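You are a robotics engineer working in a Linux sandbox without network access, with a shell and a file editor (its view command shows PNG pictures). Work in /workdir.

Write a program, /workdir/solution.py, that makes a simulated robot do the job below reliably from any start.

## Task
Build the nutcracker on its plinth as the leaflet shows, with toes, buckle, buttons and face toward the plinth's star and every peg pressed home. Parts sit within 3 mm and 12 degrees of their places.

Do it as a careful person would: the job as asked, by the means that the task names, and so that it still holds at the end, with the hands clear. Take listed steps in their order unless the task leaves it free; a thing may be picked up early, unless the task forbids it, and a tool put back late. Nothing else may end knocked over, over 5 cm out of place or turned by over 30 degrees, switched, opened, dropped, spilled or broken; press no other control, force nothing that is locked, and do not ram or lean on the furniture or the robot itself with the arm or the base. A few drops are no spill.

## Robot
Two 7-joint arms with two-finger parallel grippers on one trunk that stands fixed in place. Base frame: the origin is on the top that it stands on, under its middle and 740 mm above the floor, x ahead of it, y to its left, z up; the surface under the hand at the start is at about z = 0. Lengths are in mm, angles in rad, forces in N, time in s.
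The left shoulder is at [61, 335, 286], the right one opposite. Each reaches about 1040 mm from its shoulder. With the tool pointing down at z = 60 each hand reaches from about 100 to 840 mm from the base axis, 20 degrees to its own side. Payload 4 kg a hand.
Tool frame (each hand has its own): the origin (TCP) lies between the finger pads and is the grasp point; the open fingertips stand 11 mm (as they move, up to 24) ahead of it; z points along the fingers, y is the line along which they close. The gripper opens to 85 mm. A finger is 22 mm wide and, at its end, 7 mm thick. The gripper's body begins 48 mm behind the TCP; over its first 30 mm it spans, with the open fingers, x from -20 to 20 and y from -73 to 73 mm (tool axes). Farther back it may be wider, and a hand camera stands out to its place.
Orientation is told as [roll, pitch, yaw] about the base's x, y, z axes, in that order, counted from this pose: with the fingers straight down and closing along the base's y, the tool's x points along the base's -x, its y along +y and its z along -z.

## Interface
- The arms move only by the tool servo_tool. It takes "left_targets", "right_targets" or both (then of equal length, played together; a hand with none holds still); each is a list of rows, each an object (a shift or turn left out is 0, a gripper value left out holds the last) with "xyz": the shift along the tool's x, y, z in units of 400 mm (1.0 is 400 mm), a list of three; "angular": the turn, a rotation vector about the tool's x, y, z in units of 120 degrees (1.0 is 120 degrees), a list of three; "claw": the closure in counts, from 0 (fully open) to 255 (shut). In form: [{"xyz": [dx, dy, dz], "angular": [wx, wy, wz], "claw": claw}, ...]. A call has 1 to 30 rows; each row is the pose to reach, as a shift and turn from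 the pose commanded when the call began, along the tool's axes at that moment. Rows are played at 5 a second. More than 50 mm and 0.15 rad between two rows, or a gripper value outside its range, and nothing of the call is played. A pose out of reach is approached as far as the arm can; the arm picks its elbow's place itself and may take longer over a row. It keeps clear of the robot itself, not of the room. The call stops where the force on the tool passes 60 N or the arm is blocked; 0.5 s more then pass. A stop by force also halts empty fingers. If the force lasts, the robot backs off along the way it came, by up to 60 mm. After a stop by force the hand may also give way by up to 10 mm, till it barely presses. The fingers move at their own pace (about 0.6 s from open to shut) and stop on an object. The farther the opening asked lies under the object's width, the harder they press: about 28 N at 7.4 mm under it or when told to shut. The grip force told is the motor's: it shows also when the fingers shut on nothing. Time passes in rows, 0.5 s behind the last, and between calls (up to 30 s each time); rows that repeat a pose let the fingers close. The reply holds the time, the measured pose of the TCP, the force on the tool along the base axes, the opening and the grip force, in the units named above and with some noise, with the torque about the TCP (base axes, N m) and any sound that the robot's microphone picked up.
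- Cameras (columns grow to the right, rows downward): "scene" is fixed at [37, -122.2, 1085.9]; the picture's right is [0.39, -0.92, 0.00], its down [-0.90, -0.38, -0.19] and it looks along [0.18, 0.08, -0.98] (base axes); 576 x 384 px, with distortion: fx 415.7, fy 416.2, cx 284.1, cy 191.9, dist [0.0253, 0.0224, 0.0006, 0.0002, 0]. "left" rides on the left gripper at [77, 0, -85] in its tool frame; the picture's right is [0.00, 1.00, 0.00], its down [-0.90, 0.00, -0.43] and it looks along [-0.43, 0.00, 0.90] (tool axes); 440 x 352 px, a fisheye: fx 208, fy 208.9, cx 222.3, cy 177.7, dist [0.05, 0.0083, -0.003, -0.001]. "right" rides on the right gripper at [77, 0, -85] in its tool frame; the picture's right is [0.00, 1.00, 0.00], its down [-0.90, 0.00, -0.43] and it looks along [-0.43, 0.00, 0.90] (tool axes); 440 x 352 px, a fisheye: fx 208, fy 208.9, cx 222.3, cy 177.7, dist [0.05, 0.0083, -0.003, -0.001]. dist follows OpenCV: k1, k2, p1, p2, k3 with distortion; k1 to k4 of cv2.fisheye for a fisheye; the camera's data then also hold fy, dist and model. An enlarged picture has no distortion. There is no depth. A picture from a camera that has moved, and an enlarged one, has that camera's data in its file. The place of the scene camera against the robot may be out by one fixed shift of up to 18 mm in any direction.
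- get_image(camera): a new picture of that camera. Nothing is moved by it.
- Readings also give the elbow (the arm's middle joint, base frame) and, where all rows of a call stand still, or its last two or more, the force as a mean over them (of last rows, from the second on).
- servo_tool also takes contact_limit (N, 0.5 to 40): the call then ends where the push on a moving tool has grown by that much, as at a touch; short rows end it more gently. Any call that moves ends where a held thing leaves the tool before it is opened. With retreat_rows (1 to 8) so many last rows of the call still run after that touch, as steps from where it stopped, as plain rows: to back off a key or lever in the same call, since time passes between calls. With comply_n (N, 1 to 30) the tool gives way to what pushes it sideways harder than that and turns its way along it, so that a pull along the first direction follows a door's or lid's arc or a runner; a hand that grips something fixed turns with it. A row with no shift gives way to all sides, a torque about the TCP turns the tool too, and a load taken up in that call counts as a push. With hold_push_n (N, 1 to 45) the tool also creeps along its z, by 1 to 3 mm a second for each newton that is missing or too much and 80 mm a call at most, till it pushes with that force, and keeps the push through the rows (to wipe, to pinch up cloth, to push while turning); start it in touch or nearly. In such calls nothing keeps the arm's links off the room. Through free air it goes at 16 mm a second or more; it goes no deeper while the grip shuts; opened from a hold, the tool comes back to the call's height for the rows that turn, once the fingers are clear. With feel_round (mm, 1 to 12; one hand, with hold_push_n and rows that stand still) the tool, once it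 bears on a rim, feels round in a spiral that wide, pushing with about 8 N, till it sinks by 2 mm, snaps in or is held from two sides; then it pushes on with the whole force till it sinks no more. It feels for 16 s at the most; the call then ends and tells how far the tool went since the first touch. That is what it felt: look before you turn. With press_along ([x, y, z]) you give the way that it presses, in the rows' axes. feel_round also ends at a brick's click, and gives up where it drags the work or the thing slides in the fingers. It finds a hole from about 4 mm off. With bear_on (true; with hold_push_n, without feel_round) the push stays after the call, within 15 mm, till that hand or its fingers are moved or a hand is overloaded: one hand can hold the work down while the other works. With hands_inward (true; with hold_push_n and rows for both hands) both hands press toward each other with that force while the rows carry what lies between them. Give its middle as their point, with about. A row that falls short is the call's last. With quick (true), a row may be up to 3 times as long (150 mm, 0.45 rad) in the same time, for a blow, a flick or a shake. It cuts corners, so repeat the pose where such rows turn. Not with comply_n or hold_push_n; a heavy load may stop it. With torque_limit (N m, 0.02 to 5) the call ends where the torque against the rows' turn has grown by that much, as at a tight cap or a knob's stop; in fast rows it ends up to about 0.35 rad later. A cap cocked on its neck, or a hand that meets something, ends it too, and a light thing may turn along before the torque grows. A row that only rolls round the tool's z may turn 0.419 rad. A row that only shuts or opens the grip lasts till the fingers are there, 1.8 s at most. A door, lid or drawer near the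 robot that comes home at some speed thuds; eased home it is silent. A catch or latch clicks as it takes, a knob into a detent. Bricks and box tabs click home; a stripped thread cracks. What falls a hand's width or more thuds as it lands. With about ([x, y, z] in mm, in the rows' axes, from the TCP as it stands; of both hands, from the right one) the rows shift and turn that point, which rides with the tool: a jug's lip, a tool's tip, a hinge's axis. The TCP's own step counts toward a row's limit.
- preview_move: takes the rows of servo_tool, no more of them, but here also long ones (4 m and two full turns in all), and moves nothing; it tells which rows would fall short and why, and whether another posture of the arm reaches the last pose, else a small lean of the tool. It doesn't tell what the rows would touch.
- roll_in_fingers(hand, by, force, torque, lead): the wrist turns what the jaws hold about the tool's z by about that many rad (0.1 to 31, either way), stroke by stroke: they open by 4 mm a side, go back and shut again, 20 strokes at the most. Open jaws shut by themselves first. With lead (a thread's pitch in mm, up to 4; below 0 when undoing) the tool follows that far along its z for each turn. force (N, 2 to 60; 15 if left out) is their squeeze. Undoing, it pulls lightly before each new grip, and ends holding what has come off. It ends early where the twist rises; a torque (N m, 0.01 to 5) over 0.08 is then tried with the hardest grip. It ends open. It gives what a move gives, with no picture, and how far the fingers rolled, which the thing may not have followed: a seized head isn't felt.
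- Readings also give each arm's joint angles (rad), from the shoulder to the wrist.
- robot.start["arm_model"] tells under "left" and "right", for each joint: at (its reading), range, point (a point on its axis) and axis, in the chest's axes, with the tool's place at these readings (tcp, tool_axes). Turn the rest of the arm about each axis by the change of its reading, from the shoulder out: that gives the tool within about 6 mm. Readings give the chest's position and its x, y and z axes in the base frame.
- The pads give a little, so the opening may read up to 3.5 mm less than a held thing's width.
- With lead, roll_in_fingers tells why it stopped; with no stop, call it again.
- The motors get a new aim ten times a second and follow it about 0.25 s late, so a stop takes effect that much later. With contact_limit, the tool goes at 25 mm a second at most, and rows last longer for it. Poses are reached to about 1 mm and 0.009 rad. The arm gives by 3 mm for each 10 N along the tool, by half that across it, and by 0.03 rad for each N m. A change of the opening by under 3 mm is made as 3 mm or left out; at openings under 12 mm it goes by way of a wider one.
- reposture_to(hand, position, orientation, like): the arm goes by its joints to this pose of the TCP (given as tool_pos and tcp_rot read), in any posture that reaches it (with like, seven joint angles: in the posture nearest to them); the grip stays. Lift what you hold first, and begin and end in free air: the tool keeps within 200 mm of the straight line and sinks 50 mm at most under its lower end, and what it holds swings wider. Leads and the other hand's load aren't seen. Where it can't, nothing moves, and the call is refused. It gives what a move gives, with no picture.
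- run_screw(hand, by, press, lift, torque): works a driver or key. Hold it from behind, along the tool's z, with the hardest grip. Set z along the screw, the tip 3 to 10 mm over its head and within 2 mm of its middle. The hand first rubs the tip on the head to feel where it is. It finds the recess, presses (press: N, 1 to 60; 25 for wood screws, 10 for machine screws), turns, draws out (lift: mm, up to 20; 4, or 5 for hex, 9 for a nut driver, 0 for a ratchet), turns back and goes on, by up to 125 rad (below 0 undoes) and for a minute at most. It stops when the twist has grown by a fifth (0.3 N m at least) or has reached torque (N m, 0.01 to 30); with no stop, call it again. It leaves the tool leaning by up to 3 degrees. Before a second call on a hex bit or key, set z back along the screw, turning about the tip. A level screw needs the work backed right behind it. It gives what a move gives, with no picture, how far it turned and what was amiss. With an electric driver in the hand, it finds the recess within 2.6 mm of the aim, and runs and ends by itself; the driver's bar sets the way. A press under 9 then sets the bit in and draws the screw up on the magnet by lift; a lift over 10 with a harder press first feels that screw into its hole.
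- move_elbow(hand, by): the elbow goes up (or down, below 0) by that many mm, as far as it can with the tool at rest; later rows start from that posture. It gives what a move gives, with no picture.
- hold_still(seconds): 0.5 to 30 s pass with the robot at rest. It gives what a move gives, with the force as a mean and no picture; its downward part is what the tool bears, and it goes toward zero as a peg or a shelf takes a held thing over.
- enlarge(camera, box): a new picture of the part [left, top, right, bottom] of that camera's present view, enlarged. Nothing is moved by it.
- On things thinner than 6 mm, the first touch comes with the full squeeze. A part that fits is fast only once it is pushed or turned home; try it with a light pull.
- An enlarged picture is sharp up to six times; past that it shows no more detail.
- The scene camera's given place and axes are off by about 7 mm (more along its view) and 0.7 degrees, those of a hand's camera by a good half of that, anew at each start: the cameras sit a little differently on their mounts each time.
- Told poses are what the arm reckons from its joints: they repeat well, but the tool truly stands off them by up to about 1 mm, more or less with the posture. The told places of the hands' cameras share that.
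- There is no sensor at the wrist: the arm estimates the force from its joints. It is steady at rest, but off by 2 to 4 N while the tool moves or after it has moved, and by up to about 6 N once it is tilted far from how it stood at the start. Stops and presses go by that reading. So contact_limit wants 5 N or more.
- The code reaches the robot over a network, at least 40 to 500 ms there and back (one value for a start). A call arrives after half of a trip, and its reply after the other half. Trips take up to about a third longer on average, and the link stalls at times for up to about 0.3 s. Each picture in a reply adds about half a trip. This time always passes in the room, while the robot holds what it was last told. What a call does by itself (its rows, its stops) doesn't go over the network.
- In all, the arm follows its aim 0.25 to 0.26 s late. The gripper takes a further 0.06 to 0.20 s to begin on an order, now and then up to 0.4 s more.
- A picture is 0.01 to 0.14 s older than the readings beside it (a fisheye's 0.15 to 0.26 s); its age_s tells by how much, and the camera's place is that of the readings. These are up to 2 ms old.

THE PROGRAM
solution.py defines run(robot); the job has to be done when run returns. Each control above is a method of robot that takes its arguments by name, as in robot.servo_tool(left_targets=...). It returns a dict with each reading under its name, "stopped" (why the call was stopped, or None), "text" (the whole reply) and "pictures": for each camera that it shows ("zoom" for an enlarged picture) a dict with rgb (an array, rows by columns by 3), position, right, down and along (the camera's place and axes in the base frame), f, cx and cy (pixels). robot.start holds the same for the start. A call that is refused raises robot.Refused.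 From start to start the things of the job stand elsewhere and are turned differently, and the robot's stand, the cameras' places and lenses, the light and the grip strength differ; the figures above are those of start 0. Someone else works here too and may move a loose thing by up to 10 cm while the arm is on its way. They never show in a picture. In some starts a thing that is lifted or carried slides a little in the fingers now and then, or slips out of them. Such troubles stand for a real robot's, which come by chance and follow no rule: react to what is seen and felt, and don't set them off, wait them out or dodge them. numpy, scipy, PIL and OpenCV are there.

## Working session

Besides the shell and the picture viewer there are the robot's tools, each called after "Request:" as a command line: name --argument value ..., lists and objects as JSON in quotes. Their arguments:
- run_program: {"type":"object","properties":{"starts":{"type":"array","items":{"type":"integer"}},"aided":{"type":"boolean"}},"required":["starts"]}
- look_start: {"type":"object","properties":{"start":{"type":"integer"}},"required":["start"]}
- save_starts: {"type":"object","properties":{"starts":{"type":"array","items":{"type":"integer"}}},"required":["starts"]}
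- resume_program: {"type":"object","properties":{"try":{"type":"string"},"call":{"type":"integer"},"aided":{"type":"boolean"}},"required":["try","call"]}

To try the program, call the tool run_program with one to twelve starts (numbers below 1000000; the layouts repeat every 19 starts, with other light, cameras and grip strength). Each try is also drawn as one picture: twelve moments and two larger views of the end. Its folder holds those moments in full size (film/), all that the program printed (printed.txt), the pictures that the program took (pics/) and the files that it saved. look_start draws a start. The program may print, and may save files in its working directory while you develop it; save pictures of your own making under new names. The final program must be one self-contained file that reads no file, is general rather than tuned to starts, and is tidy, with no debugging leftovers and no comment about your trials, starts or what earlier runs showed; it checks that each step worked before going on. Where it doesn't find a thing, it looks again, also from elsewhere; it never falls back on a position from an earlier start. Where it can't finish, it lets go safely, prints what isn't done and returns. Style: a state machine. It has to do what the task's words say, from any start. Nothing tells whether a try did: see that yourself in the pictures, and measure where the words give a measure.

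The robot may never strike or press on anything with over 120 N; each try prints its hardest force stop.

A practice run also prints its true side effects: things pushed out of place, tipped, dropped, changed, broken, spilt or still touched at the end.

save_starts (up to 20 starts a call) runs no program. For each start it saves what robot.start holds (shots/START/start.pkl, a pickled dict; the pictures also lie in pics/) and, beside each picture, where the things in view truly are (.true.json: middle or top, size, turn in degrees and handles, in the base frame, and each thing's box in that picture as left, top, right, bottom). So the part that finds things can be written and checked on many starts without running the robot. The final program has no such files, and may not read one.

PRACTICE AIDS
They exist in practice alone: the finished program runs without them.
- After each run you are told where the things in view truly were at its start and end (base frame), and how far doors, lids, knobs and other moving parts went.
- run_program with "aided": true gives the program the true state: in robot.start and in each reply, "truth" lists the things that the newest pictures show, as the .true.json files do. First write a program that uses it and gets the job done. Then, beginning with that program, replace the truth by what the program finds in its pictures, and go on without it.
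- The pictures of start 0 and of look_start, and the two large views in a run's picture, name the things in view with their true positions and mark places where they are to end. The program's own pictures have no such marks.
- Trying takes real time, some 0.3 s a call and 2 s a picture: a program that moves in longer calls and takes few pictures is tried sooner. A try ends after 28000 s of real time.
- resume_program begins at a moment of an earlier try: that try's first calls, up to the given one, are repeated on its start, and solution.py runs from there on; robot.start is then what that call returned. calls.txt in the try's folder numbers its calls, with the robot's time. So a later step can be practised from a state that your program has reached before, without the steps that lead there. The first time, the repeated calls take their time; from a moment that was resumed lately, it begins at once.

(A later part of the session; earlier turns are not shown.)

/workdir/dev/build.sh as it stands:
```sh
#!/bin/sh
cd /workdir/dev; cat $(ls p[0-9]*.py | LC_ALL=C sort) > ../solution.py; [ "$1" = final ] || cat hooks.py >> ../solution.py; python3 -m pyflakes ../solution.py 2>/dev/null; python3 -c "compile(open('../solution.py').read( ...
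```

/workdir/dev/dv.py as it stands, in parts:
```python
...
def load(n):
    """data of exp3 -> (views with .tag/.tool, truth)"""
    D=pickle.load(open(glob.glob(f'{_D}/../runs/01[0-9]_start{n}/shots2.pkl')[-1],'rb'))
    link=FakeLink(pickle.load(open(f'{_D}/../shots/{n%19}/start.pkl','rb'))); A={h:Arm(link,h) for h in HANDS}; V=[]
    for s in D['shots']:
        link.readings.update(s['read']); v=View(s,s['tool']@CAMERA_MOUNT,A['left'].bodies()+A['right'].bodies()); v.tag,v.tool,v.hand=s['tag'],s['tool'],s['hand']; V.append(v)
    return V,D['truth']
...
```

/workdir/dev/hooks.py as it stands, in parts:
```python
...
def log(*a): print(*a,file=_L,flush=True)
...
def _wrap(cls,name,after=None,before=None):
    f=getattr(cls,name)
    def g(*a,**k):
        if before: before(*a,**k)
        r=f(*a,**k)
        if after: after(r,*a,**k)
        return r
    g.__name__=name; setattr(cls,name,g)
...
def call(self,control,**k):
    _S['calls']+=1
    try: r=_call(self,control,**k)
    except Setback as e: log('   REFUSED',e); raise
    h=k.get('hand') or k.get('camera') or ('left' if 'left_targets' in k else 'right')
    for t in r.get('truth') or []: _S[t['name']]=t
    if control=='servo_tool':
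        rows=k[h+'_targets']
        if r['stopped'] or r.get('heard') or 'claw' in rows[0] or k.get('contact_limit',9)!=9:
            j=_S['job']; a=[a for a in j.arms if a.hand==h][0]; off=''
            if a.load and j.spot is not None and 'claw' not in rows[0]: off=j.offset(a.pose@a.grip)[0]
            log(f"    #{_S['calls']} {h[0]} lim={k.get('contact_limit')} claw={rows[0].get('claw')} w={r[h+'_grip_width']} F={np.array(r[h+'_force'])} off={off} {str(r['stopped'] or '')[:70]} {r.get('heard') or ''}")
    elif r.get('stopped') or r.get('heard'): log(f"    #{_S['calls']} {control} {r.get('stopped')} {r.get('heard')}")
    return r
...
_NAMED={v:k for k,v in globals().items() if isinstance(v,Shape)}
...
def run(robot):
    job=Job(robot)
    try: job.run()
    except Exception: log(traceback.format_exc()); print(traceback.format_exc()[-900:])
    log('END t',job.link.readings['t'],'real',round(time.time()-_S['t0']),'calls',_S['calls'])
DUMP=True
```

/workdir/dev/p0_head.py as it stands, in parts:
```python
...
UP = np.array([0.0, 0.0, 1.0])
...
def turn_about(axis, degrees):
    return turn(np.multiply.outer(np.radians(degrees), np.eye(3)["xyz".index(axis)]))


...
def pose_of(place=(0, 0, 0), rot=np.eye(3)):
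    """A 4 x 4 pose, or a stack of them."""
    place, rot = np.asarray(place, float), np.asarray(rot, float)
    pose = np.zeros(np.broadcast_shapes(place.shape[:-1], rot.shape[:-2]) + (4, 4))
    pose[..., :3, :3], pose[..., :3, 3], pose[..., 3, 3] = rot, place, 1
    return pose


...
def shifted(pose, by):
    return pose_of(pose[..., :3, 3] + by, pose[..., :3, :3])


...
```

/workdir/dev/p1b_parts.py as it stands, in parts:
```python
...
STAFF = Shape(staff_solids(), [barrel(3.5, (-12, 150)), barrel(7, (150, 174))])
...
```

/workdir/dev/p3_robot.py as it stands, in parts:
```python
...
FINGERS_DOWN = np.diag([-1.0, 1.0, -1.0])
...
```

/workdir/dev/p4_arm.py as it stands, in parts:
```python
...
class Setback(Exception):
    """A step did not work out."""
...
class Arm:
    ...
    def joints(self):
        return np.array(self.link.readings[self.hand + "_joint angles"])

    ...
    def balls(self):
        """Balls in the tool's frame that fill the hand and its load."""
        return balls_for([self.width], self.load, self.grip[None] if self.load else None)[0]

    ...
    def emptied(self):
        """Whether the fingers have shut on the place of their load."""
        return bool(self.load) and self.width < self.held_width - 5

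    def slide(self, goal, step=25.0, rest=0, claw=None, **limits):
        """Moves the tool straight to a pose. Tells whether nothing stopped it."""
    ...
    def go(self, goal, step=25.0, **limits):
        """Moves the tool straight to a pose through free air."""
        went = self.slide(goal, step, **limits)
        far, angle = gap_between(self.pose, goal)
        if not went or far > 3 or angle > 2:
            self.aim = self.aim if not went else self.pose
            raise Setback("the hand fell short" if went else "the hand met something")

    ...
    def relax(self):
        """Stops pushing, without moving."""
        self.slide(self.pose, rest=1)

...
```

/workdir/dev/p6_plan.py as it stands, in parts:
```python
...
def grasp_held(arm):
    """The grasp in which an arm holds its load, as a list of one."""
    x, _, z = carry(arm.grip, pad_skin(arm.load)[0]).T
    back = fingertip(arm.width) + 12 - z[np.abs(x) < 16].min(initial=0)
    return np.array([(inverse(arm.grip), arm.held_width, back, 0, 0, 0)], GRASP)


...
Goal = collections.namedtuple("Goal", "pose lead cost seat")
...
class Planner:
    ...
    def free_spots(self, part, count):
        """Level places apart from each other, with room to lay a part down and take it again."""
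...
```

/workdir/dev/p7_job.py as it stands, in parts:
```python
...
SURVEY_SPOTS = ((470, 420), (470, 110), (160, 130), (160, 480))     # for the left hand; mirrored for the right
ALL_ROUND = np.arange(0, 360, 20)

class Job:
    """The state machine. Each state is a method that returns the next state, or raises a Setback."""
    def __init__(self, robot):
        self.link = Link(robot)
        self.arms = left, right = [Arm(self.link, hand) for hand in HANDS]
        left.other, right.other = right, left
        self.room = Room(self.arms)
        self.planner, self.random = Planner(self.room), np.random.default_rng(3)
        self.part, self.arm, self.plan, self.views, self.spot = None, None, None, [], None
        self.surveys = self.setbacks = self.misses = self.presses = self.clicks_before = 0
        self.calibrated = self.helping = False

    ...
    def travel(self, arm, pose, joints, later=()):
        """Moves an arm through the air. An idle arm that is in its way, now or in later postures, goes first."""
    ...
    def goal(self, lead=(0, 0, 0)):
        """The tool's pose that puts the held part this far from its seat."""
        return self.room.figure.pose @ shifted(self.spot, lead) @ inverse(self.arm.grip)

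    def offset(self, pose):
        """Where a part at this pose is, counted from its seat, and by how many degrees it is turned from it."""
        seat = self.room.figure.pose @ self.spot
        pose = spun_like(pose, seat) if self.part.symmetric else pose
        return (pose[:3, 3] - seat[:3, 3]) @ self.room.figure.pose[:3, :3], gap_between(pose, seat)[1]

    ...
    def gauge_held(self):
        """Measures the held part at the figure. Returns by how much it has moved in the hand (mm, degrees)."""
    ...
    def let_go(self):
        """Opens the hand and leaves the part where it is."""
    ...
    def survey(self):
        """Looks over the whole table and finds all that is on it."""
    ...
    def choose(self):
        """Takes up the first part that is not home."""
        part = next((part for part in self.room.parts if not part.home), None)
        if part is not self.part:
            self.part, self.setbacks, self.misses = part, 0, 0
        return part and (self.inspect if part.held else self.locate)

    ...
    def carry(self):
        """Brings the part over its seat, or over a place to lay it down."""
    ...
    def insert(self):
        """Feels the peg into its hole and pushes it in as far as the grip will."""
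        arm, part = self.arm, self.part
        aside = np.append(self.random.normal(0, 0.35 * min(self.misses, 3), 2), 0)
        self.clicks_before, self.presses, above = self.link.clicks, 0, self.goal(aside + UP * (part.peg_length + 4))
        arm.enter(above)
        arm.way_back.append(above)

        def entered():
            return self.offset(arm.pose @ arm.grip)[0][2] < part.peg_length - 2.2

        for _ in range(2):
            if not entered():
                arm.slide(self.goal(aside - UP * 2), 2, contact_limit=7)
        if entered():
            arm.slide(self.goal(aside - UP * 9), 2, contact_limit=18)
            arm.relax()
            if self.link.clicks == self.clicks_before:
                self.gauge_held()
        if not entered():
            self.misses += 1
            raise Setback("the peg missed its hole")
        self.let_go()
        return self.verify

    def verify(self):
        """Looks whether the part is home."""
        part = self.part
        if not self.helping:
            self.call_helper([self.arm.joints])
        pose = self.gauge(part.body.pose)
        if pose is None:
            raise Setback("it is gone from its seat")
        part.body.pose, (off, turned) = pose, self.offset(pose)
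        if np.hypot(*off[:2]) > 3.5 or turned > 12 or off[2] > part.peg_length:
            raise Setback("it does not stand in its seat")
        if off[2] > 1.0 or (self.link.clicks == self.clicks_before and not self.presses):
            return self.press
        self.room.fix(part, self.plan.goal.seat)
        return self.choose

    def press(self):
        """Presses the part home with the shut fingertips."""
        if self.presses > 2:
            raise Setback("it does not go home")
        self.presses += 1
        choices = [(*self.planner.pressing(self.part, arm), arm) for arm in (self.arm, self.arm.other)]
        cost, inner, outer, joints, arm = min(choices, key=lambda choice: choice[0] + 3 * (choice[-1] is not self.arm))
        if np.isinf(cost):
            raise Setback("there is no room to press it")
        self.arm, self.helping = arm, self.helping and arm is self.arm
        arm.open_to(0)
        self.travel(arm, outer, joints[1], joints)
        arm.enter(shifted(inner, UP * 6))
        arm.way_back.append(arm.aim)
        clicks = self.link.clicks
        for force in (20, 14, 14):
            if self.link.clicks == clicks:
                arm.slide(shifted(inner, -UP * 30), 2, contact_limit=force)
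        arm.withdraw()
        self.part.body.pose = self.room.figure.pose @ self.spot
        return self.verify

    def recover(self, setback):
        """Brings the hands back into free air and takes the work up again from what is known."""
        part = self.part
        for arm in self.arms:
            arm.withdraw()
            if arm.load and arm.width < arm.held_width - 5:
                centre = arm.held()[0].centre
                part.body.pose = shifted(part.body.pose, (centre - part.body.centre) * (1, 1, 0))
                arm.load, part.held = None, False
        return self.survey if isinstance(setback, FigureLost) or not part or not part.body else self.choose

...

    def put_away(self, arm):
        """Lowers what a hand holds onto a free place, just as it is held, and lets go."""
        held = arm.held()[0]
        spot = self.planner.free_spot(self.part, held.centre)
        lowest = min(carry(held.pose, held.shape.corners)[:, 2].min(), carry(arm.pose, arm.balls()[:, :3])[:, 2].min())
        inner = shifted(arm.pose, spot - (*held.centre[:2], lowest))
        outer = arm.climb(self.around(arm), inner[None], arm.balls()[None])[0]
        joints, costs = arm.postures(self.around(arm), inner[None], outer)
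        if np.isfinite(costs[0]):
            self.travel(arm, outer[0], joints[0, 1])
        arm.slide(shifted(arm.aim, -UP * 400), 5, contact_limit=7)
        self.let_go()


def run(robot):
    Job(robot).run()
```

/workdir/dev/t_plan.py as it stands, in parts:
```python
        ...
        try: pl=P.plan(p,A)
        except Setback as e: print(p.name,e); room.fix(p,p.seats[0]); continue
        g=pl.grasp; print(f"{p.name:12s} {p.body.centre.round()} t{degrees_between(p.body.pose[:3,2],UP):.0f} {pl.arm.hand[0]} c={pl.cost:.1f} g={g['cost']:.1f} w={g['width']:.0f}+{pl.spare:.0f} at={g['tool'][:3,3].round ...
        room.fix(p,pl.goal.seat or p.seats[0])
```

```bash
cd /workdir/dev; python3 - <<'E'
def sub(f,a,b,n=1):
    s=open(f).read(); assert s.count(a)>=1,(f,a); open(f,'w').write(s.replace(a,b) if n==0 else s.replace(a,b,n))
f='p7_job.py'
sub(f,'clicks_before','snaps_before',0); sub(f,'link.clicks','link.snaps',0)
s=open(f).read()
a=s.index('        for _ in range(2):\n            if not entered():'); b=s.index('    def verify(self)')
s=s[:a]+'''        for _ in range(2):
            if not entered():
                arm.slide(self.goal(aside - UP * 2), 2, contact_limit=7)
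        if entered() and self.link.snaps == self.snaps_before:
            if self.offset(arm.pose @ arm.grip)[0][2] > 0.8:
                arm.slide(self.goal(aside - UP * 9), 2, contact_limit=18)
            if self.link.snaps == self.snaps_before:
                arm.relax()
                with contextlib.suppress(Setback):
                    self.gauge_held()
        if not entered():
            self.misses += 1
            raise Setback("the peg missed its hole")
        self.let_go()
        return self.verify

'''+s[b:]
s=s.replace('''        clicks = self.link.snaps
        for force in (20, 14, 14):
            if self.link.snaps == clicks:
                arm.slide(shifted(inner, -UP * 30), 2, contact_limit=force)
''','''        arm.slide(shifted(inner, -UP * 30), 2, contact_limit=PRESS_FORCES[self.presses - 1])
''')
s=s.replace('if self.presses > 2:','if self.presses == len(PRESS_FORCES):')
s=s.replace('ALL_ROUND = ','PRESS_FORCES = (24, 33, 40)\nALL_ROUND = ')
s=s.replace('''        if off[2] > 1.0 or (self.link.snaps == self.snaps_before and not self.presses):
''','''        unsure = self.link.snaps == self.snaps_before and not self.presses and part.shape is not STAFF
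        if off[2] > 1.0 or unsure:
''')
s=s.replace('if arm.load and arm.width < arm.held_width - 5:','if arm.emptied():')
a=s.index('    def put_away(self, arm)'); b=s.index('def run(robot)')
s=s[:a]+'''    def put_away(self, arm):
        """Lowers what a hand holds onto a free place, the fingers down, and lets go."""
        tools = pose_of(rot=turn_about("z", ALL_ROUND) @ FINGERS_DOWN)
        reach = carry(tools[0], arm.balls()[:, :3])[:, 2].min() - 12
        goals = [Goal(shifted(tool, spot - UP * reach) @ arm.grip, UP, 0.0, None)
                 for spot in self.planner.free_spots(self.part, 8) for tool in tools]
        plan = self.planner.choose(self.part, [arm], goals, grasp_held(arm), np.zeros(1))
        if plan:
            self.travel(arm, plan.place.loaded, plan.place.joints[1], plan.place.joints)
        arm.slide(shifted(arm.aim, -UP * 400), 5, contact_limit=7)
        self.let_go()


'''+s[b:]
open(f,'w').write(s)

h='hooks.py'
sub(h,'''    except Setback as e: log('   REFUSED',e); raise''','''    except Setback as e:
        _S['calls']-=1; log('   REFUSED',e,np.round(self.readings.get(k.get('hand','left')+'_joint angles'),2).tolist(),np.round(k.get('like',0),2).tolist(),np.round(k.get('position',0)).tolist()); raise''')
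sub(h,'''def run(robot):
    job=Job(robot)
    try: job.run()''','''class _P(pickle.Pickler):
    def persistent_id(s,o): return _NAMED.get(o) if isinstance(o,Shape) else 'robot' if o is _S['job'].link.robot else 'none' if isinstance(o,View) else None
def _keep(job,*a):
    _S['job']=job; r=job.link.readings; pics=r.pop('pictures',None); _P(open(f"state{_S['calls']}.pkl",'wb')).dump(job.__dict__)
_wrap(Job,'choose',before=_keep)
def _resume(robot):
    class U(pickle.Unpickler):
        def persistent_load(s,i): return robot if i=='robot' else None if i=='none' else globals()[i]
        def find_class(s,m,n): return globals()[n] if n in globals() and m==__name__ else super().find_class(m,n)
    job=Job.__new__(Job); job.__dict__=U(open(RESUME,'rb')).load(); _S['calls']=int(RESUME.split('state')[-1][:-4]); job.views=[]
    first=[job.choose]; job.survey=lambda: first.pop()() if first else Job.survey(job)
    _P.persistent_id=lambda s,o,f=_P.persistent_id: 'none' if o is job.survey else f(s,o)
    return job
import sys
try: sys.modules[__name__]
except KeyError:
    import types; sys.modules[__name__]=types.ModuleType(__name__); sys.modules[__name__].__dict__.update(globals())
def run(robot):
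    job=_resume(robot) if RESUME else Job(robot)
    try: job.run()''')
sub(h,"DUMP=True","DUMP=True\nRESUME=None")
sub(h,'''def _keep(job,*a):
    _S['job']=job; r=job.link.readings; pics=r.pop('pictures',None); _P(open(f"state{_S['calls']}.pkl",'wb')).dump(job.__dict__)''','''def _keep(job,*a):
    _S['job']=job; job.link.readings.pop('pictures',None)
    try: _P(open(f"state{_S['calls']}.pkl",'wb')).dump({k:v for k,v in job.__dict__.items() if k!='survey'})
    except Exception as e: log('nokeep',e)''')
sub(h,"    _P.persistent_id=lambda s,o,f=_P.persistent_id: 'none' if o is job.survey else f(s,o)\n","")
E
./build.sh; time python3 t_plan.py 9 4 2>&1 | cut -c1-200
```

```text
2222 ../solution.py
9 leaflet [ 0.68  0.08 -1.62] 0.45671101527434094
first leg    [217. 220.  10.] t89 l c=5.8 g=2.7 w=22+13 at=[19.  3. 66.] lean 44/45 1.6/0.5 seat 1.4s
second leg no grasp suits
drum         [ 187. -222.   22.] t1 l c=3.4 g=1.2 w=30+13 at=[ 0.  0. 31.] lean 1/0 1.8/0.3 seat 1.9s
waist        [296. 412.  28.] t0 l c=3.0 g=1.9 w=58+13 at=[-0. -4. 37.] lean 15/15 0.6/0.4 seat 1.8s
coat         [446. 158.  20.] t90 l c=2.9 g=1.1 w=62+13 at=[-0. -9. 26.] lean 30/60 0.4/0.5 seat 1.8s
straight arm [ 453. -231.   49.] t1 r c=3.5 g=2.9 w=18+13 at=[24.  0. 11.] lean 1/0 0.3/0.3 seat 2.5s
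bent arm     [ 439. -164.   55.] t2 r c=3.8 g=2.8 w=18+13 at=[-21.   0.  13.] lean 13/15 0.4/0.3 seat 2.4s
head         [479. 534.  18.] t90 l c=3.4 g=1.2 w=35+13 at=[ -9. -13.  33.] lean 30/60 0.8/0.3 seat 1.2s
hat          [ 230. -104.   19.] t89 l c=4.2 g=1.9 w=39+13 at=[ -7. -12.  29.] lean 29/60 1.1/0.3 seat 2.4s
plume        [ 233. -306.    9.] t89 r c=7.8 g=4.0 w=15+13 at=[-21.  -0.  26.] lean 29/60 1.1/0.2 seat 1.5s
staff        [ 454. -338.   97.] t0 l c=6.1 g=1.3 w=7+13 at=[ 11.   0. 133.] lean 30/30 2.6/0.2 seat 1.6s
4 leaflet [-1.24 -0.16 -2.26] 0.4306285373593043
first leg    [172. 188.   9.] t89 r c=10.2 g=1.9 w=22+13 at=[21.  3. 57.] lean 1/1 1.9/0.7 [199.  40.  11.] 5.4s
second leg   [212. 321.  10.] t90 l c=11.1 g=2.6 w=22+13 at=[21.  3. 46.] lean 30/30 1.5/0.4 [201.  17.  11.] 2.8s
drum         [ 128. -243.   21.] t0 l c=3.8 g=1.3 w=30+13 at=[ 1. -0. 32.] lean 15/15 2.0/0.3 seat 1.3s
waist        [366. 357.  28.] t0 l c=2.3 g=1.6 w=38+13 at=[-5.  0. 41.] lean 15/15 0.3/0.3 seat 0.7s
coat         [506. 210.  26.] t30 l c=2.7 g=0.8 w=62+13 at=[ 0.  5. 32.] lean 0/30 0.6/1.1 seat 0.8s
straight arm [ 435. -208.   48.] t1 r c=4.3 g=2.9 w=18+13 at=[22.  0. 12.] lean 14/15 0.4/0.8 seat 0.4s
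bent arm     [ 422. -141.   54.] t2 r c=3.6 g=2.8 w=18+13 at=[-21.   0.  15.] lean 13/15 0.4/0.3 seat 0.6s
head         [346. 538.  17.] t89 l c=7.6 g=1.7 w=35+13 at=[ 14. -11.  27.] lean 1/13 0.7/0.3 [388. 257.  33.] 8.8s
hat          [ 235. -111.   19.] t89 l c=4.5 g=1.0 w=38+13 at=[  2. -11.  15.] lean 1/90 1.1/0.5 seat 1.7s
plume        [ 316. -290.   24.] t1 r c=5.3 g=2.5 w=15+13 at=[ 0.  0. 32.] lean 1/0 2.5/0.4 seat 2.0s
staff        [ 441. -309.   96.] t5 r c=5.2 g=1.4 w=7+13 at=[ 10.  -6. 133.] lean 26/30 0.3/1.7 seat 0.8s
real	1m8.605s
user	1m39.449s
sys	0m1.376s
```

```bash
cd /workdir/dev; python3 - <<'E'
s=open('hooks.py').read()
s=s.replace("""'calls',_S['calls'])""","""'calls',_S['calls'],'cpu',round(time.process_time()),'rss',__import__('resource').getrusage(0).ru_maxrss//1024,os.getcwd(),os.cpu_count(),os.path.exists('/workdir/runs'))""")
open('hooks.py','w').write(s)
E
./build.sh
```

```text
2222 ../solution.py
```

Request:
run_program --starts '[0,1,2,3,5,6]' --aided true

```text
start 0: the program ran to its end; ended at 1809 s after 1164 calls; force stops 0; side effects: none; picture: runs/013_start0/film.png
truly, at the start (base frame, mm): plinth middle [317.0, -23.0, 12.0], turned -45.0 degrees; belted waist middle [345.0, 176.0, 28.0], turned -42.0 degrees; bent arm middle [419.0, -242.0, 54.0], turned -87.0 degrees; straight arm middle [437.0, -308.0, 49.0], turned -87.0 degrees; long staff middle [443.0, -414.0, 96.0], turned -87.0 degrees; booted leg middle [190.0, 388.0, 10.0], turned 97.0 degrees; booted leg middle [306.0, 267.0, 46.0], turned -95.0 degrees; buttoned coat middle [413.0, 154.0, 34.0], turned -95.0 degrees; bearded head middle [469.0, 414.0, 17.0], turned 161.0 degrees; tall hat middle [154.0, -192.0, 20.0], turned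 -118.0 degrees; hat plume middle [215.0, -328.0, 8.0], turned -118.0 degrees; toy drum middle [317.0, -316.0, 23.0], turned -87.0 degrees; nutcracker leaflet middle [621.0, -4.0, 133.0], turned -90.0 degrees; body board middle [369.0, 227.0, 8.0], turned -95.0 degrees; head board middle [378.0, -323.0, 37.0], turned -87.0 degrees
truly, at the end (base frame, mm): plinth middle [296.0, -25.0, 12.0], turned 131.0 degrees; belted waist middle [287.0, -33.0, 99.0], turned 131.0 degrees; bent arm middle [318.0, -49.0, 141.0], turned 131.0 degrees; straight arm middle [266.0, -8.0, 136.0], turned 131.0 degrees; long staff middle [333.0, -47.0, 105.0], turned -43.0 degrees; booted leg middle [300.0, -39.0, 55.0], turned 129.0 degrees; booted leg middle [283.0, -19.0, 55.0], turned 127.0 degrees; buttoned coat middle [287.0, -33.0, 131.0], turned 131.0 degrees; bearded head middle [287.0, -33.0, 175.0], turned 129.0 degrees; tall hat middle [287.0, -33.0, 216.0], turned -53.0 degrees; hat plume middle [287.0, -33.0, 251.0], turned -61.0 degrees; toy drum middle [284.0, 23.0, 32.0], turned -43.0 degrees; head board middle [378.0, -323.0, 37.0], turned -87.0 degrees; body board middle [369.0, 227.0, 8.0], turned -95.0 degrees
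drum: the way was blocked: stopped (right hand): the held thing left the tool; the commanded pose is now the measured one
drum: it does not go home
drum: the figure is not where it was
drum: the figure is not where it was
waist: the peg missed its hole
waist: the peg missed its hole
waist: the peg missed its hole
waist: the peg missed its hole
waist: the peg missed its hole
waist: the peg missed its hole
waist: the peg missed its hole
waist: the peg missed its hole
waist: the peg missed its hole
waist: the peg missed its hole
head: the peg missed its hole
staff: no grasp suits
staff: no grasp suits
staff: no grasp suits
staff: no grasp suits
staff: no grasp suits
staff: no grasp suits
staff: no grasp suits
staff: no grasp suits
staff: no grasp suits
staff: the peg missed its hole
staff: it does not stand in its seat
staff: it has moved
Not done: staff

start 1: the program ran to its end; ended at 586 s after 311 calls; force stops 0; side effects: none; picture: runs/013_start1/film.png
truly, at the start (base frame, mm): plinth middle [386.0, -29.0, 12.0], turned -87.0 degrees; belted waist middle [394.0, 262.0, 28.0], turned 75.0 degrees; bent arm middle [422.0, -241.0, 54.0], turned -90.0 degrees; straight arm middle [435.0, -308.0, 49.0], turned -90.0 degrees; long staff middle [435.0, -415.0, 96.0], turned -90.0 degrees; booted leg middle [195.0, 405.0, 10.0], turned 44.0 degrees; booted leg middle [309.0, 285.0, 46.0], turned -90.0 degrees; buttoned coat middle [425.0, 181.0, 34.0], turned -90.0 degrees; bearded head middle [588.0, 329.0, 17.0], turned 165.0 degrees; tall hat middle [199.0, -241.0, 20.0], turned -164.0 degrees; hat plume middle [222.0, -333.0, 8.0], turned -82.0 degrees; toy drum middle [315.0, -310.0, 23.0], turned -90.0 degrees; nutcracker leaflet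 middle [627.0, 59.0, 133.0], turned -91.0 degrees; head board middle [375.0, -320.0, 37.0], turned -90.0 degrees; body board middle [375.0, 250.0, 8.0], turned -90.0 degrees
truly, at the end (base frame, mm): plinth middle [392.0, -479.0, 33.0], turned -156.0 degrees; belted waist middle [394.0, 262.0, 28.0], turned 75.0 degrees; bent arm middle [424.0, -238.0, 54.0], turned -88.0 degrees; straight arm middle [440.0, -305.0, 49.0], turned -88.0 degrees; long staff middle [445.0, -414.0, 96.0], turned -73.0 degrees; booted leg middle [346.0, -113.0, 10.0], turned -60.0 degrees; booted leg middle [309.0, 285.0, 46.0], turned -90.0 degrees; buttoned coat middle [425.0, 181.0, 34.0], turned -90.0 degrees; bearded head middle [588.0, 329.0, 17.0], turned 165.0 degrees; tall hat middle [199.0, -241.0, 20.0], turned -164.0 degrees; hat plume middle [222.0, -333.0, 8.0], turned -82.0 degrees; toy drum middle [348.0, -309.0, 30.0], turned -88.0 degrees; head board middle [381.0, -318.0, 37.0], turned -88.0 degrees; body board middle [375.0, 250.0, 8.0], turned -90.0 degrees
first leg: it does not go home
first leg: the figure is not where it was
first leg: the figure is not where it was
first leg: no grasp suits
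first leg: no grasp suits
first leg: no grasp suits
first leg: no grasp suits
first leg: no grasp suits
first leg: no grasp suits
first leg: no grasp suits
first leg: no grasp suits
first leg: no grasp suits
Not done: first leg, second leg, drum, waist, coat, straight arm, bent arm, head, hat, plume, staff

start 2: the program did not end by itself; ended at 178 s after 91 calls; force stops 0; side effects: none; picture: runs/013_start2/film.png
truly, at the start (base frame, mm): plinth middle [202.0, 107.0, 12.0], turned 125.0 degrees; belted waist middle [275.0, 378.0, 28.0], turned 13.0 degrees; bent arm middle [326.0, -150.0, 54.0], turned -93.0 degrees; straight arm middle [336.0, -217.0, 49.0], turned -93.0 degrees; long staff middle [331.0, -324.0, 96.0], turned -93.0 degrees; booted leg middle [38.0, 467.0, 10.0], turned -46.0 degrees; booted leg middle [209.0, 385.0, 46.0], turned -90.0 degrees; buttoned coat middle [325.0, 281.0, 34.0], turned -90.0 degrees; bearded head middle [350.0, 553.0, 17.0], turned 176.0 degrees; tall hat middle [136.0, -176.0, 20.0], turned 84.0 degrees; hat plume middle [146.0, -279.0, 8.0], turned -36.0 degrees; toy drum middle [216.0, -213.0, 23.0], turned -93.0 degrees; nutcracker leaflet middle [519.0, 118.0, 133.0], turned -90.0 degrees; head board middle [275.0, -226.0, 37.0], turned -93.0 degrees; body board middle [275.0, 350.0, 8.0], turned -90.0 degrees
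truly, at the end (base frame, mm): plinth middle [202.0, 107.0, 12.0], turned 125.0 degrees; belted waist middle [275.0, 378.0, 28.0], turned 13.0 degrees; bent arm middle [326.0, -150.0, 54.0], turned -93.0 degrees; straight arm middle [336.0, -217.0, 49.0], turned -93.0 degrees; long staff middle [331.0, -324.0, 96.0], turned -93.0 degrees; booted leg middle [38.0, 467.0, 10.0], turned -46.0 degrees; booted leg middle [209.0, 385.0, 46.0], turned -90.0 degrees; buttoned coat middle [325.0, 281.0, 34.0], turned -90.0 degrees; bearded head middle [350.0, 553.0, 17.0], turned 176.0 degrees; tall hat middle [136.0, -176.0, 20.0], turned 84.0 degrees; hat plume middle [146.0, -279.0, 8.0], turned -36.0 degrees; toy drum middle [216.0, -213.0, 23.0], turned -93.0 degrees; head board middle [275.0, -226.0, 37.0], turned -93.0 degrees; body board middle [275.0, 350.0, 8.0], turned -90.0 degrees; nutcracker leaflet middle [519.0, 118.0, 133.0], turned -90.0 degrees
survey: the plinth does not show as it should

start 3: the program ran to its end; ended at 1709 s after 1014 calls; force stops 0; side effects: none; picture: runs/013_start3/film.png
truly, at the start (base frame, mm): plinth middle [400.0, -69.0, 12.0], turned -144.0 degrees; belted waist middle [299.0, 190.0, 28.0], turned -14.0 degrees; bent arm middle [425.0, -233.0, 54.0], turned -87.0 degrees; straight arm middle [442.0, -299.0, 49.0], turned -87.0 degrees; long staff middle [448.0, -405.0, 96.0], turned -87.0 degrees; booted leg middle [301.0, 339.0, 46.0], turned -85.0 degrees; booted leg middle [306.0, 279.0, 46.0], turned -85.0 degrees; buttoned coat middle [429.0, 185.0, 34.0], turned -85.0 degrees; bearded head middle [442.0, 63.0, 17.0], turned 2.0 degrees; tall hat middle [210.0, -183.0, 20.0], turned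 179.0 degrees; hat plume middle [245.0, -368.0, 8.0], turned 154.0 degrees; toy drum middle [168.0, -336.0, 18.0], turned -100.0 degrees; head board middle [383.0, -314.0, 37.0], turned -87.0 degrees; nutcracker leaflet middle [616.0, -46.0, 133.0], turned -90.0 degrees; body board middle [374.0, 250.0, 8.0], turned -85.0 degrees
truly, at the end (base frame, mm): plinth middle [400.0, -69.0, 12.0], turned -144.0 degrees; belted waist middle [407.0, -79.0, 99.0], turned -143.0 degrees; bent arm middle [426.0, -48.0, 141.0], turned -143.0 degrees; straight arm middle [382.0, -98.0, 136.0], turned -143.0 degrees; long staff middle [213.0, -27.0, 6.0], turned 29.0 degrees; booted leg middle [394.0, -82.0, 55.0], turned -142.0 degrees; booted leg middle [415.0, -66.0, 55.0], turned -144.0 degrees; buttoned coat middle [408.0, -79.0, 131.0], turned -143.0 degrees; bearded head middle [408.0, -79.0, 175.0], turned -142.0 degrees; tall hat middle [408.0, -79.0, 216.0], turned 172.0 degrees; hat plume middle [408.0, -79.0, 251.0], turned -58.0 degrees; toy drum middle [352.0, -77.0, 32.0], turned 28.0 degrees; head board middle [382.0, -315.0, 37.0], turned -87.0 degrees; body board middle [374.0, 250.0, 8.0], turned -85.0 degrees
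plume: reposture_to was refused: it found no way there; nothing moved
staff: it has moved
staff: it is not where it was seen
staff: it was not found
staff: it is not where it was seen
staff: it was not found
staff: it was not found
staff: it was not found
staff: it was not found
staff: it is not where it was seen
staff: no grasp suits
staff: no grasp suits
staff: no grasp suits
Not done: staff

start 5: the program ran to its end; ended at 897 s after 483 calls; force stops 0; side effects: none; picture: runs/013_start5/film.png
truly, at the start (base frame, mm): plinth middle [235.0, 97.0, 12.0], turned 56.0 degrees; belted waist middle [216.0, 285.0, 28.0], turned 29.0 degrees; bent arm middle [372.0, -141.0, 54.0], turned -90.0 degrees; straight arm middle [385.0, -209.0, 49.0], turned -90.0 degrees; long staff middle [385.0, -315.0, 96.0], turned -90.0 degrees; booted leg middle [184.0, 350.0, 10.0], turned -167.0 degrees; booted leg middle [260.0, 385.0, 46.0], turned -90.0 degrees; buttoned coat middle [375.0, 281.0, 34.0], turned -90.0 degrees; bearded head middle [475.0, 463.0, 17.0], turned -83.0 degrees; tall hat middle [165.0, -82.0, 20.0], turned -4.0 degrees; hat plume middle [177.0, -240.0, 8.0], turned 19.0 degrees; toy drum middle [265.0, -210.0, 23.0], turned -90.0 degrees; nutcracker leaflet middle [577.0, 75.0, 133.0], turned -91.0 degrees; body board middle [325.0, 350.0, 8.0], turned -90.0 degrees; head board middle [325.0, -220.0, 37.0], turned -90.0 degrees
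truly, at the end (base frame, mm): plinth middle [236.0, 97.0, 12.0], turned 56.0 degrees; belted waist middle [227.0, 104.0, 99.0], turned 55.0 degrees; bent arm middle [371.0, -141.0, 54.0], turned -90.0 degrees; straight arm middle [352.0, -11.0, 8.0], turned 174.0 degrees; long staff middle [385.0, -315.0, 96.0], turned -90.0 degrees; booted leg middle [238.0, 112.0, 55.0], turned 57.0 degrees; booted leg middle [223.0, 90.0, 55.0], turned 55.0 degrees; buttoned coat middle [226.0, 103.0, 131.0], turned 55.0 degrees; bearded head middle [475.0, 463.0, 17.0], turned -83.0 degrees; tall hat middle [165.0, -82.0, 20.0], turned -4.0 degrees; hat plume middle [177.0, -240.0, 8.0], turned 19.0 degrees; toy drum middle [279.0, 121.0, 32.0], turned -77.0 degrees; body board middle [325.0, 350.0, 8.0], turned -90.0 degrees; head board middle [325.0, -220.0, 37.0], turned -90.0 degrees
straight arm: the way was blocked: stopped (right hand): the held thing left the tool; the commanded pose is now the measured one
straight arm: no grasp suits
straight arm: no grasp suits
straight arm: no grasp suits
straight arm: no grasp suits
straight arm: no grasp suits
straight arm: no grasp suits
straight arm: no grasp suits
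straight arm: no grasp suits
straight arm: no grasp suits
straight arm: no grasp suits
straight arm: no grasp suits
Not done: straight arm, bent arm, head, hat, plume, staff

start 6: the program ran to its end; ended at 824 s after 424 calls; force stops 0; side effects: none; picture: runs/013_start6/film.png
truly, at the start (base frame, mm): plinth middle [328.0, -62.0, 12.0], turned 28.0 degrees; belted waist middle [277.0, 163.0, 28.0], turned -139.0 degrees; bent arm middle [397.0, -290.0, 54.0], turned -89.0 degrees; straight arm middle [411.0, -357.0, 49.0], turned -89.0 degrees; long staff middle [412.0, -463.0, 96.0], turned -89.0 degrees; booted leg middle [216.0, 338.0, 10.0], turned -9.0 degrees; booted leg middle [264.0, 234.0, 46.0], turned -91.0 degrees; buttoned coat middle [377.0, 128.0, 34.0], turned -91.0 degrees; bearded head middle [531.0, 325.0, 25.0], turned -119.0 degrees; tall hat middle [160.0, -322.0, 20.0], turned -168.0 degrees; hat plume middle [188.0, -422.0, 8.0], turned -31.0 degrees; toy drum middle [53.0, -451.0, 18.0], turned -63.0 degrees; nutcracker leaflet middle [575.0, -85.0, 133.0], turned -90.0 degrees; head board middle [351.0, -369.0, 37.0], turned -89.0 degrees; body board middle [329.0, 197.0, 8.0], turned -91.0 degrees
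truly, at the end (base frame, mm): plinth middle [458.0, -518.0, 33.0], turned -40.0 degrees; belted waist middle [277.0, 163.0, 28.0], turned -139.0 degrees; bent arm middle [396.0, -289.0, 54.0], turned -89.0 degrees; straight arm middle [410.0, -355.0, 49.0], turned -89.0 degrees; long staff middle [408.0, -459.0, 96.0], turned -106.0 degrees; booted leg middle [429.0, -59.0, 10.0], turned 92.0 degrees; booted leg middle [264.0, 234.0, 46.0], turned -91.0 degrees; buttoned coat middle [377.0, 128.0, 34.0], turned -91.0 degrees; bearded head middle [531.0, 325.0, 25.0], turned -119.0 degrees; tall hat middle [160.0, -322.0, 20.0], turned -168.0 degrees; hat plume middle [188.0, -422.0, 8.0], turned -31.0 degrees; toy drum middle [53.0, -451.0, 18.0], turned -63.0 degrees; head board middle [350.0, -368.0, 37.0], turned -89.0 degrees; body board middle [329.0, 197.0, 8.0], turned -91.0 degrees
first leg: it does not go home
first leg: the figure is not where it was
first leg: the figure is not where it was
first leg: the hand met something
first leg: the hand met something
first leg: the hand met something
first leg: the hand met something
first leg: the hand met something
first leg: the hand met something
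first leg: the hand fell short
first leg: the figure is not where it was
Not done: first leg, second leg, drum, waist, coat, straight arm, bent arm, head, hat, plume, staff
```

```bash
cd /workdir/runs; for s in 0 1 2 3 5 6; do tail -1 013_start$s/log.txt | cut -c1-200; done; echo; cut -c1-190 013_start1/log.txt | sed -n 4,75p
```

```text
END t 1808.6 real 2322 calls 1163 cpu 190 rss 2305 /workdir/runs/013_start0 2 True
END t 586.3 real 771 calls 311 cpu 92 rss 2020 /workdir/runs/013_start1 2 True
   first leg [208.8 384.6  45.9] tilt 1; second leg [ 35.3 464.1  10.4] tilt 86; drum [ 214.9 -209.3   21.6] tilt 3; waist [276.4 380.1  29. ] tilt 6; coat [328.4 280.9  34.2] tilt 0; straight arm [ 3
END t 1708.3 real 1845 calls 1012 cpu 177 rss 1814 /workdir/runs/013_start3 2 True
END t 897.1 real 1093 calls 481 cpu 106 rss 2766 /workdir/runs/013_start5 2 True
END t 824.0 real 1061 calls 421 cpu 94 rss 2241 /workdir/runs/013_start6 2 True

   mount [ 2.9 -0.6 -5.8] [387.  -29.2  -0.4]
   mount [-2.3 -3.6 -4.4] [387.2 -29.2  -0.4]
nokeep Can't pickle <class '<run_path>.Link'>: import of module '<run_path>' failed
CHOOSE  #83 t=166 real=168
LOCATE first leg #83 t=166 real=168
   pin o004 2096.0 [195.  405.1   9.6] tilt 89 first 0.79/2.6 best[2] 0.79/2.6
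PICK first leg #92 t=184 real=182
   plan r c=7.5 g=2.5 w=21+13.0 as=0 at=[17.7  2.8 56.1] lean 44/45 (13, 12, 24)
    #93 r lim=None claw=152 w=34.6 F=[ 0.4  0.3 -0.8] off=  
   follow o005 first 0.75/2.7 moved [1.  0.5]
    #102 r lim=None claw=255 w=20.8 F=[-2.1 -2.   0.8] off=  
INSPECT first leg #104 t=210 real=212
   follow o006 first 0.86/1.9 moved [0.5 2.4]
CARRY first leg #106 t=211 real=213
   plan r c=0.8 g=0.0 w=22+None as=0 at=[18.2  2.5 56.4] lean -1/45 (-13, 12, 24)
ALIGN first leg #114 t=233 real=241
   gauge o007 off [ 0.1  0.4 81.8] 1.5 fig [-0.4  0.1  0.2] first 0.68/0.8 best[2] 0.69/0.8 moved [0.3 1.2]
   gauge o008 off [-0.8 -0.6 22.7] 0.4 fig [-0.2 -0.2 -0.2] first 0.77/1.1 moved [0.5 0.3]
INSERT first leg #122 t=239 real=251
    #124 r lim=7 claw=None w=20.8 F=[-1.8 -1.3 -1. ] off=[-0.2  0.1  6.9] stopped in row 6 (right hand): the force on the tool changed by as muc 
    #125 r lim=18 claw=None w=20.5 F=[-1.7 -2.9 -4.3] off=[-0.7  0.3  2.5] stopped in row 8 (right hand): the force on the tool changed by as muc 
   gauge o009 off [-0.2 -0.1  3.8] 1.2 fig [-0.2 -0.3  0. ] first 0.72/0.7 moved [1.2 1.3]
    #131 r lim=None claw=161 w=31.4 F=[-1.4 -2.8 -2.9] off=  
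VERIFY first leg #133 t=252 real=268
   gauge o010 off [-0.1 -0.   3.9] 1.5 fig [-0.1 -0.1 -0. ] first 0.76/1.7 moved [0.4 0.3]
PRESS first leg #136 t=253 real=270
    #137 r lim=None claw=255 w=0.0 F=[-0.7 -1.3 -1.8] off=  
    #141 r lim=24 claw=None w=0.0 F=[0.4 0.1 1.2] off= stopped in row 13 (right hand): the force on the tool changed by as mu 
VERIFY first leg #143 t=267 real=283
   gauge o011 off [-0.4  0.5  2.5] 3.2 fig [0.1 0.  0. ] first 0.63/1.2 best[2] 0.64/1.1 moved [3.7 3.2]
PRESS first leg #146 t=268 real=285
    #147 r lim=None claw=255 w=0.0 F=[ 0.2 -0.6 -0.7] off=  
    #152 r lim=33 claw=None w=0.0 F=[ 0.4 -1.9  2.9] off= stopped in row 15 (right hand): the force on the tool changed by as mu 
VERIFY first leg #154 t=285 real=302
   gauge o012 off [-0.3  0.4  2.4] 5.3 fig [ 0.2  0.1 -0.1] first 0.68/1.6 best[1] 0.69/1.6 moved [4.1 5. ]
PRESS first leg #163 t=304 real=320
    #164 r lim=None claw=255 w=0.0 F=[ 0.8 -0.1 -1.6] off=  
    #167 r lim=40 claw=None w=0.0 F=[-0.5 -0.4  2. ] off= stopped in row 16 (right hand): the force on the tool changed by as mu 
VERIFY first leg #169 t=314 real=330
   gauge o013 off [-0.4  0.4  2.4] 6.0 fig [0.2 0.  0. ] first 0.68/1.6 best[0] 0.68/1.6 moved [4.1 5.6]
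PRESS first leg #172 t=315 real=332
RECOVER first leg #172 t=315 real=332 it does not go home
nokeep Can't pickle <class '<run_path>.Link'>: import of module '<run_path>' failed
CHOOSE first leg #172 t=315 real=332
LOCATE first leg #172 t=315 real=332
   pin o014 1488.0 [394.5 -14.1  57.4] tilt 4 first 0.66/1.5 best[0] 0.66/1.5
PICK first leg #178 t=324 real=341
   plan r c=1.0 g=0.5 w=22+13.0 as=0 at=[ 0.   0.  49.5] lean 4/0 (13, 12, 24)
    #179 r lim=None claw=149 w=35.8 F=[ 1.5  0.6 -0.8] off=  
   follow o015 first 0.61/1.1 best[0] 0.61/1.1 moved [0.4 2.6]
    #185 r lim=None claw=255 w=21.8 F=[ 0.8 -1.8  0.6] off=  
INSPECT first leg #187 t=344 real=363
   follow o016 first 0.57/0.7 best[0] 0.57/0.7 moved [1.1 0.8]
CARRY first leg #189 t=345 real=365
   plan r c=0.2 g=0.0 w=23+None as=0 at=[-0.4 -0.2 49.4] lean -1/0 (13, 12, 24)
ALIGN first leg #194 t=358 real=384
   gauge o017 None fig [0. 0. 0.] 
RECOVER first leg #198 t=360 real=387 the figure is not where it was
SURVEY first leg #198 t=360 real=387
   [ -50.  745. -655.  615.] figure [422.9 -66.1   0. ] [array([ 374.3, -315.9,   36.5]), array([374.2, 252.5,   7.5])]
   second leg [310.1 284.8  45.6] tilt 1; drum [ 315.3 -309.4   22.6] tilt 1; waist [394.4 262.9  28. ] tilt 4; coat [426.2 181.3  35.5] tilt 0; straight arm None; bent arm [ 422.6 -241.3   
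nokeep Can't pickle <class '<run_path>.Link'>: import of module '<run_path>' failed
CHOOSE first leg #240 t=422 real=510
INSPECT first leg #240 t=422 real=510
   follow o021 first 0.57/1.5 best[0] 0.57/1.5 moved [0.2 2.1]
CARRY first leg #241 t=422 real=536
   plan r c=0.3 g=0.0 w=23+None as=0 at=[-0.7  0.3 49.4] lean -1/3 (13, 12, 24)
ALIGN first leg #246 t=455 real=560
   gauge o022 None fig [0. 0. 0.] 
RECOVER first leg #248 t=456 real=562 the figure is not where it was
SURVEY first leg #248 t=456 real=562
   [ -50.  745. -655.  615.] figure [ 155.9 -582.4    0. ] [array([ 374.3, -315.9,   36.5]), array([374.2, 252.5,   7.5])]
```

```bash
cd /workdir/runs; f(){ grep -v -e nokeep -e '^CHOOSE' -e 'lim=None claw' $1/log.txt | sed -e 's/stopped in row.*as mu[ch ]*/STOP /; s/claw=None //' | cut -c1-170; }; f 013_start0 | sed -n '/LOCATE drum/,$p' | head -110
```

```text
LOCATE drum #173 t=317 real=337
   pin o016 inf [ 317.  -317.    25.5] tilt 1 first 0.76/2.0 best[3] 0.77/2.0
PICK drum #184 t=340 real=355
   plan r c=2.3 g=1.2 w=30+13.0 as=0 at=[ 2.1  0.  31. ] lean 14/15 (44, -22, 24)
   follow o017 first 0.83/2.4 moved [2.  0.9]
INSPECT drum #195 t=362 real=375
   follow o018 first 0.89/2.1 moved [1.3 0.3]
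CARRY drum #197 t=363 real=377
   plan r c=0.4 g=0.0 w=31+None as=0 at=[ 1.5 -0.2 31.7] lean -1/15 (44, -22, 24)
    #201 reposture_to stopped (right hand): the held thing left the tool; the commanded pose is now the measured one None
RECOVER drum #201 t=375 real=388 the way was blocked: stopped (right hand): the held thing left the tool; the commanded pose is now the measured one
LOCATE drum #201 t=375 real=388
   pin o019 inf [ 352.8 -290.6   29.5] tilt 90 first 0.80/2.4 best[0] 0.80/2.4
PICK drum #208 t=383 real=397
   plan r c=7.6 g=1.4 w=30+13.0 as=0 at=[-11.4 -12.7  10.8] lean 15/15 [ 268.  -154.1   15.4]
   follow o020 first 0.88/2.6 moved [2.2 0.9]
INSPECT drum #217 t=405 real=419
   follow o021 first 0.80/2.3 moved [1.1 0.2]
CARRY drum #219 t=406 real=420
   plan r c=5.5 g=0.0 w=30+None as=0 at=[-11.  -12.5   9.7] lean -1/15 [ 268.  -154.1   15.4]
LAY_DOWN drum #220 t=409 real=424
    #222 r lim=6 w=29.4 F=[-0.3 -0.6  2.9] off=[  13.7 -105.9   -7.5] STOP 
LOCATE drum #226 t=420 real=436
   pin o022 inf [ 273.8 -151.1   15.4] tilt 90 first 0.83/2.3 best[2] 0.84/2.3
PICK drum #237 t=444 real=456
   plan r c=3.3 g=1.6 w=30+13.0 as=0 at=[  7.5 -16.1  27.6] lean 30/60 (44, -22, 24)
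   follow o023 first 0.70/-0.6 best[0] 0.70/-0.6 moved [4.2 1. ]
INSPECT drum #247 t=465 real=475
   follow o024 first 0.66/-0.7 best[0] 0.66/-0.7 moved [0.6 1.1]
CARRY drum #249 t=466 real=477
   plan r c=1.8 g=0.0 w=31+None as=0 at=[  8.1 -17.2  26.9] lean -1/61 (44, -22, 24)
   REFUSED reposture_to was refused: it found no way there; nothing moved [0.3, 0.41, -0.74, 1.74, 1.23, 0.49, 0.08] [0.19, 0.6, -0.38, 1.77, 1.79, -0.47, -0.18] [535.0, 
ALIGN drum #259 t=492 real=512
   gauge o025 off [-0.9  0.7 80. ] 0.3 fig [ 0.2 -0.   0.2] first 0.67/1.3 best[1] 0.68/1.4 moved [1.3 0.2]
   gauge o026 off [ 0.4  0.3 21.8] 0.7 fig [-0.3  0.3 -0.1] first 0.61/2.0 best[0] 0.61/2.0 moved [0.4 0.5]
INSERT drum #267 t=498 real=524
    #269 r lim=7 w=30.1 F=[-0.6 -1.9 -4.3] off=[0.  0.3 3. ] STOP 
    #270 r lim=18 w=30.1 F=[ 0.  -3.3  1.8] off=[-0.3  0.3  0.6] STOP snap
VERIFY drum #274 t=510 real=539
   gauge o027 off [ 1.9 -0.1  4.1] 1.0 fig [ 0.1  0.  -0.4] first 0.70/2.5 moved [2.3 1.4]
PRESS drum #277 t=510 real=541
    #284 r lim=24 w=0.0 F=[ 0.3 -0.4  3.3] off= STOP 
VERIFY drum #286 t=531 real=561
   gauge o028 off [0.9 1.1 2.4] 1.1 fig [-0.3  0.2 -0. ] first 0.71/2.3 moved [2.3 1.1]
PRESS drum #289 t=532 real=564
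    #293 r lim=33 w=0.0 F=[-1.1 -0.4  2.6] off= STOP 
VERIFY drum #295 t=542 real=574
   gauge o029 off [0.8 1.  2.2] 1.2 fig [ 0. -0.  0.] first 0.68/2.4 best[0] 0.68/2.4 moved [2.2 1.3]
PRESS drum #298 t=543 real=577
    #302 r lim=40 w=0.0 F=[-0.6 -0.8  2.7] off= STOP 
VERIFY drum #304 t=553 real=588
   gauge o030 off [0.9 1.2 2.5] 1.0 fig [-0.1 -0.1 -0. ] first 0.68/2.4 best[3] 0.69/2.3 moved [2.2 1. ]
PRESS drum #307 t=554 real=590
RECOVER drum #307 t=554 real=590 it does not go home
LOCATE drum #307 t=554 real=590
   pin o031 inf [332.3 -69.7  32.2] tilt 0 first 0.59/2.3 best[0] 0.59/2.3
PICK drum #314 t=566 real=603
   plan r c=2.0 g=1.2 w=30+13.0 as=0 at=[ 0.   0.  30.9] lean 0/0 (44, -22, 24)
   follow o032 first 0.72/2.6 moved [1.5 0.4]
INSPECT drum #323 t=582 real=620
   follow o033 first 0.12/0.8 best[2] 0.77/2.0 moved [ 1.5 30.5]
CARRY drum #325 t=583 real=622
   plan r c=1.1 g=0.0 w=30+None as=0 at=[ -0.2 -10.7  30. ] lean -1/31 (44, -22, 24)
ALIGN drum #328 t=591 real=638
   gauge o034 None fig [0. 0. 0.] 
RECOVER drum #332 t=593 real=642 the figure is not where it was
SURVEY drum #332 t=593 real=642
    #356 reposture_to None pop, thud
   [ -50.  755. -655.  615.] figure [299.6 -55.9   0.1] [array([ 377.8, -322.6,   36.4]), array([369.4, 227.8,   7.5])]
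   waist [345.6 176.2  28.2] tilt 2; coat [413.1 154.9  33.6] tilt 1; straight arm [ 437.2 -307.6   48.6] tilt 0; bent arm [ 420.1 -242.5   53.6] tilt 1; head [661.1 192.
INSPECT drum #379 t=677 real=777
   follow o038 first 0.24/0.7 best[1] 0.86/2.2 moved [ 2.2 25. ]
CARRY drum #380 t=677 real=789
   plan r c=2.5 g=0.0 w=30+None as=0 at=[ -0.2 -17.   24.4] lean -1/55 (44, -22, 24)
ALIGN drum #386 t=707 real=812
   gauge o039 None fig [0. 0. 0.] 
RECOVER drum #390 t=709 real=815 the figure is not where it was
SURVEY drum #390 t=709 real=815
   [ -50.  755. -655.  615.] figure [296.5 -25.4  -0. ] [array([ 377.8, -322.6,   36.4]), array([369.4, 227.8,   7.5])]
   waist [345.2 175.5  27.4] tilt 2; coat [414.5 154.5  33.9] tilt 1; straight arm [ 437.2 -306.7   48.1] tilt 1; bent arm [ 420.3 -240.8   55.2] tilt 0; head [469.3 417.
INSPECT drum #438 t=786 real=929
   follow o043 first 0.88/2.1 moved [0.3 0.1]
CARRY drum #439 t=786 real=945
   plan r c=3.0 g=0.0 w=30+None as=0 at=[ -0.3 -17.3  24.4] lean -1/56 (44, -22, 24)
ALIGN drum #444 t=810 real=957
   gauge o044 off [-1.1 -0.6 81.8] 0.4 fig [0.1 0.7 0.4] first 0.89/0.6 moved [0.9 0.2]
   gauge o045 off [-0.1 -0.7 22.4] 1.0 fig [-0.1  0.1  0.4] first 0.81/1.0 moved [0.8 1. ]
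INSERT drum #452 t=817 real=968
    #454 r lim=7 w=29.4 F=[-1.5  3.9  4.3] off=[-0.3 -0.2  3.8] STOP 
    #455 r lim=18 w=29.4 F=[-0.9  2.5  5.2] off=[-0.4 -0.2 -0.2] STOP snap
VERIFY drum #459 t=828 real=982
   gauge o046 off [ 0.5  0.3 -0.3] 0.9 fig [0.5 0.2 0.4] first 0.82/2.5 moved [0.4 1.5]
LOCATE waist #462 t=829 real=984
   pin o047 929.0 [345.3 175.9  27.6] tilt 0 first 0.66/2.8 best[0] 0.66/2.8
PICK waist #472 t=848 real=1000
   plan l c=2.7 g=1.4 w=38+13.0 as=0 at=[ 0.   0.  39.8] lean 0/0 (0, 12, 86)
   follow o048 first 0.79/2.8 moved [0.3 0.2]
INSPECT waist #484 t=873 real=1025
   follow o049 first 0.78/2.8 moved [0.3 0.1]
CARRY waist #486 t=874 real=1027
   plan l c=0.5 g=0.0 w=39+None as=0 at=[ 0.4  0.2 40.1] lean -1/0 (0, 12, 86)
ALIGN waist #495 t=903 real=1065
   gauge o050 off [ 1.2 -0.2 38.3] 0.9 fig [ 0.  -0.7 -0.7] first 0.75/2.8 moved [0.5 0.2]
   gauge o051 off [-0.5  0.2 21.6] 0.4 fig [-0.2  0.2 -0.1] first 0.76/2.8 moved [0.6 0.1]
INSERT waist #500 t=907 real=1071
    #502 l lim=7 w=38.1 F=[ 1.7  0.6 -0.7] off=[-0.2  0.  10.9] STOP 
    #503 l lim=7 w=38.1 F=[ 1.2  0.6 -1.2] off=[-0.4 -0.1 10.9] STOP 
RECOVER waist #503 t=911 real=1077 the peg missed its hole
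INSPECT waist #506 t=913 real=1080
   follow o052 first 0.77/2.8 moved [0.3 0.2]
```

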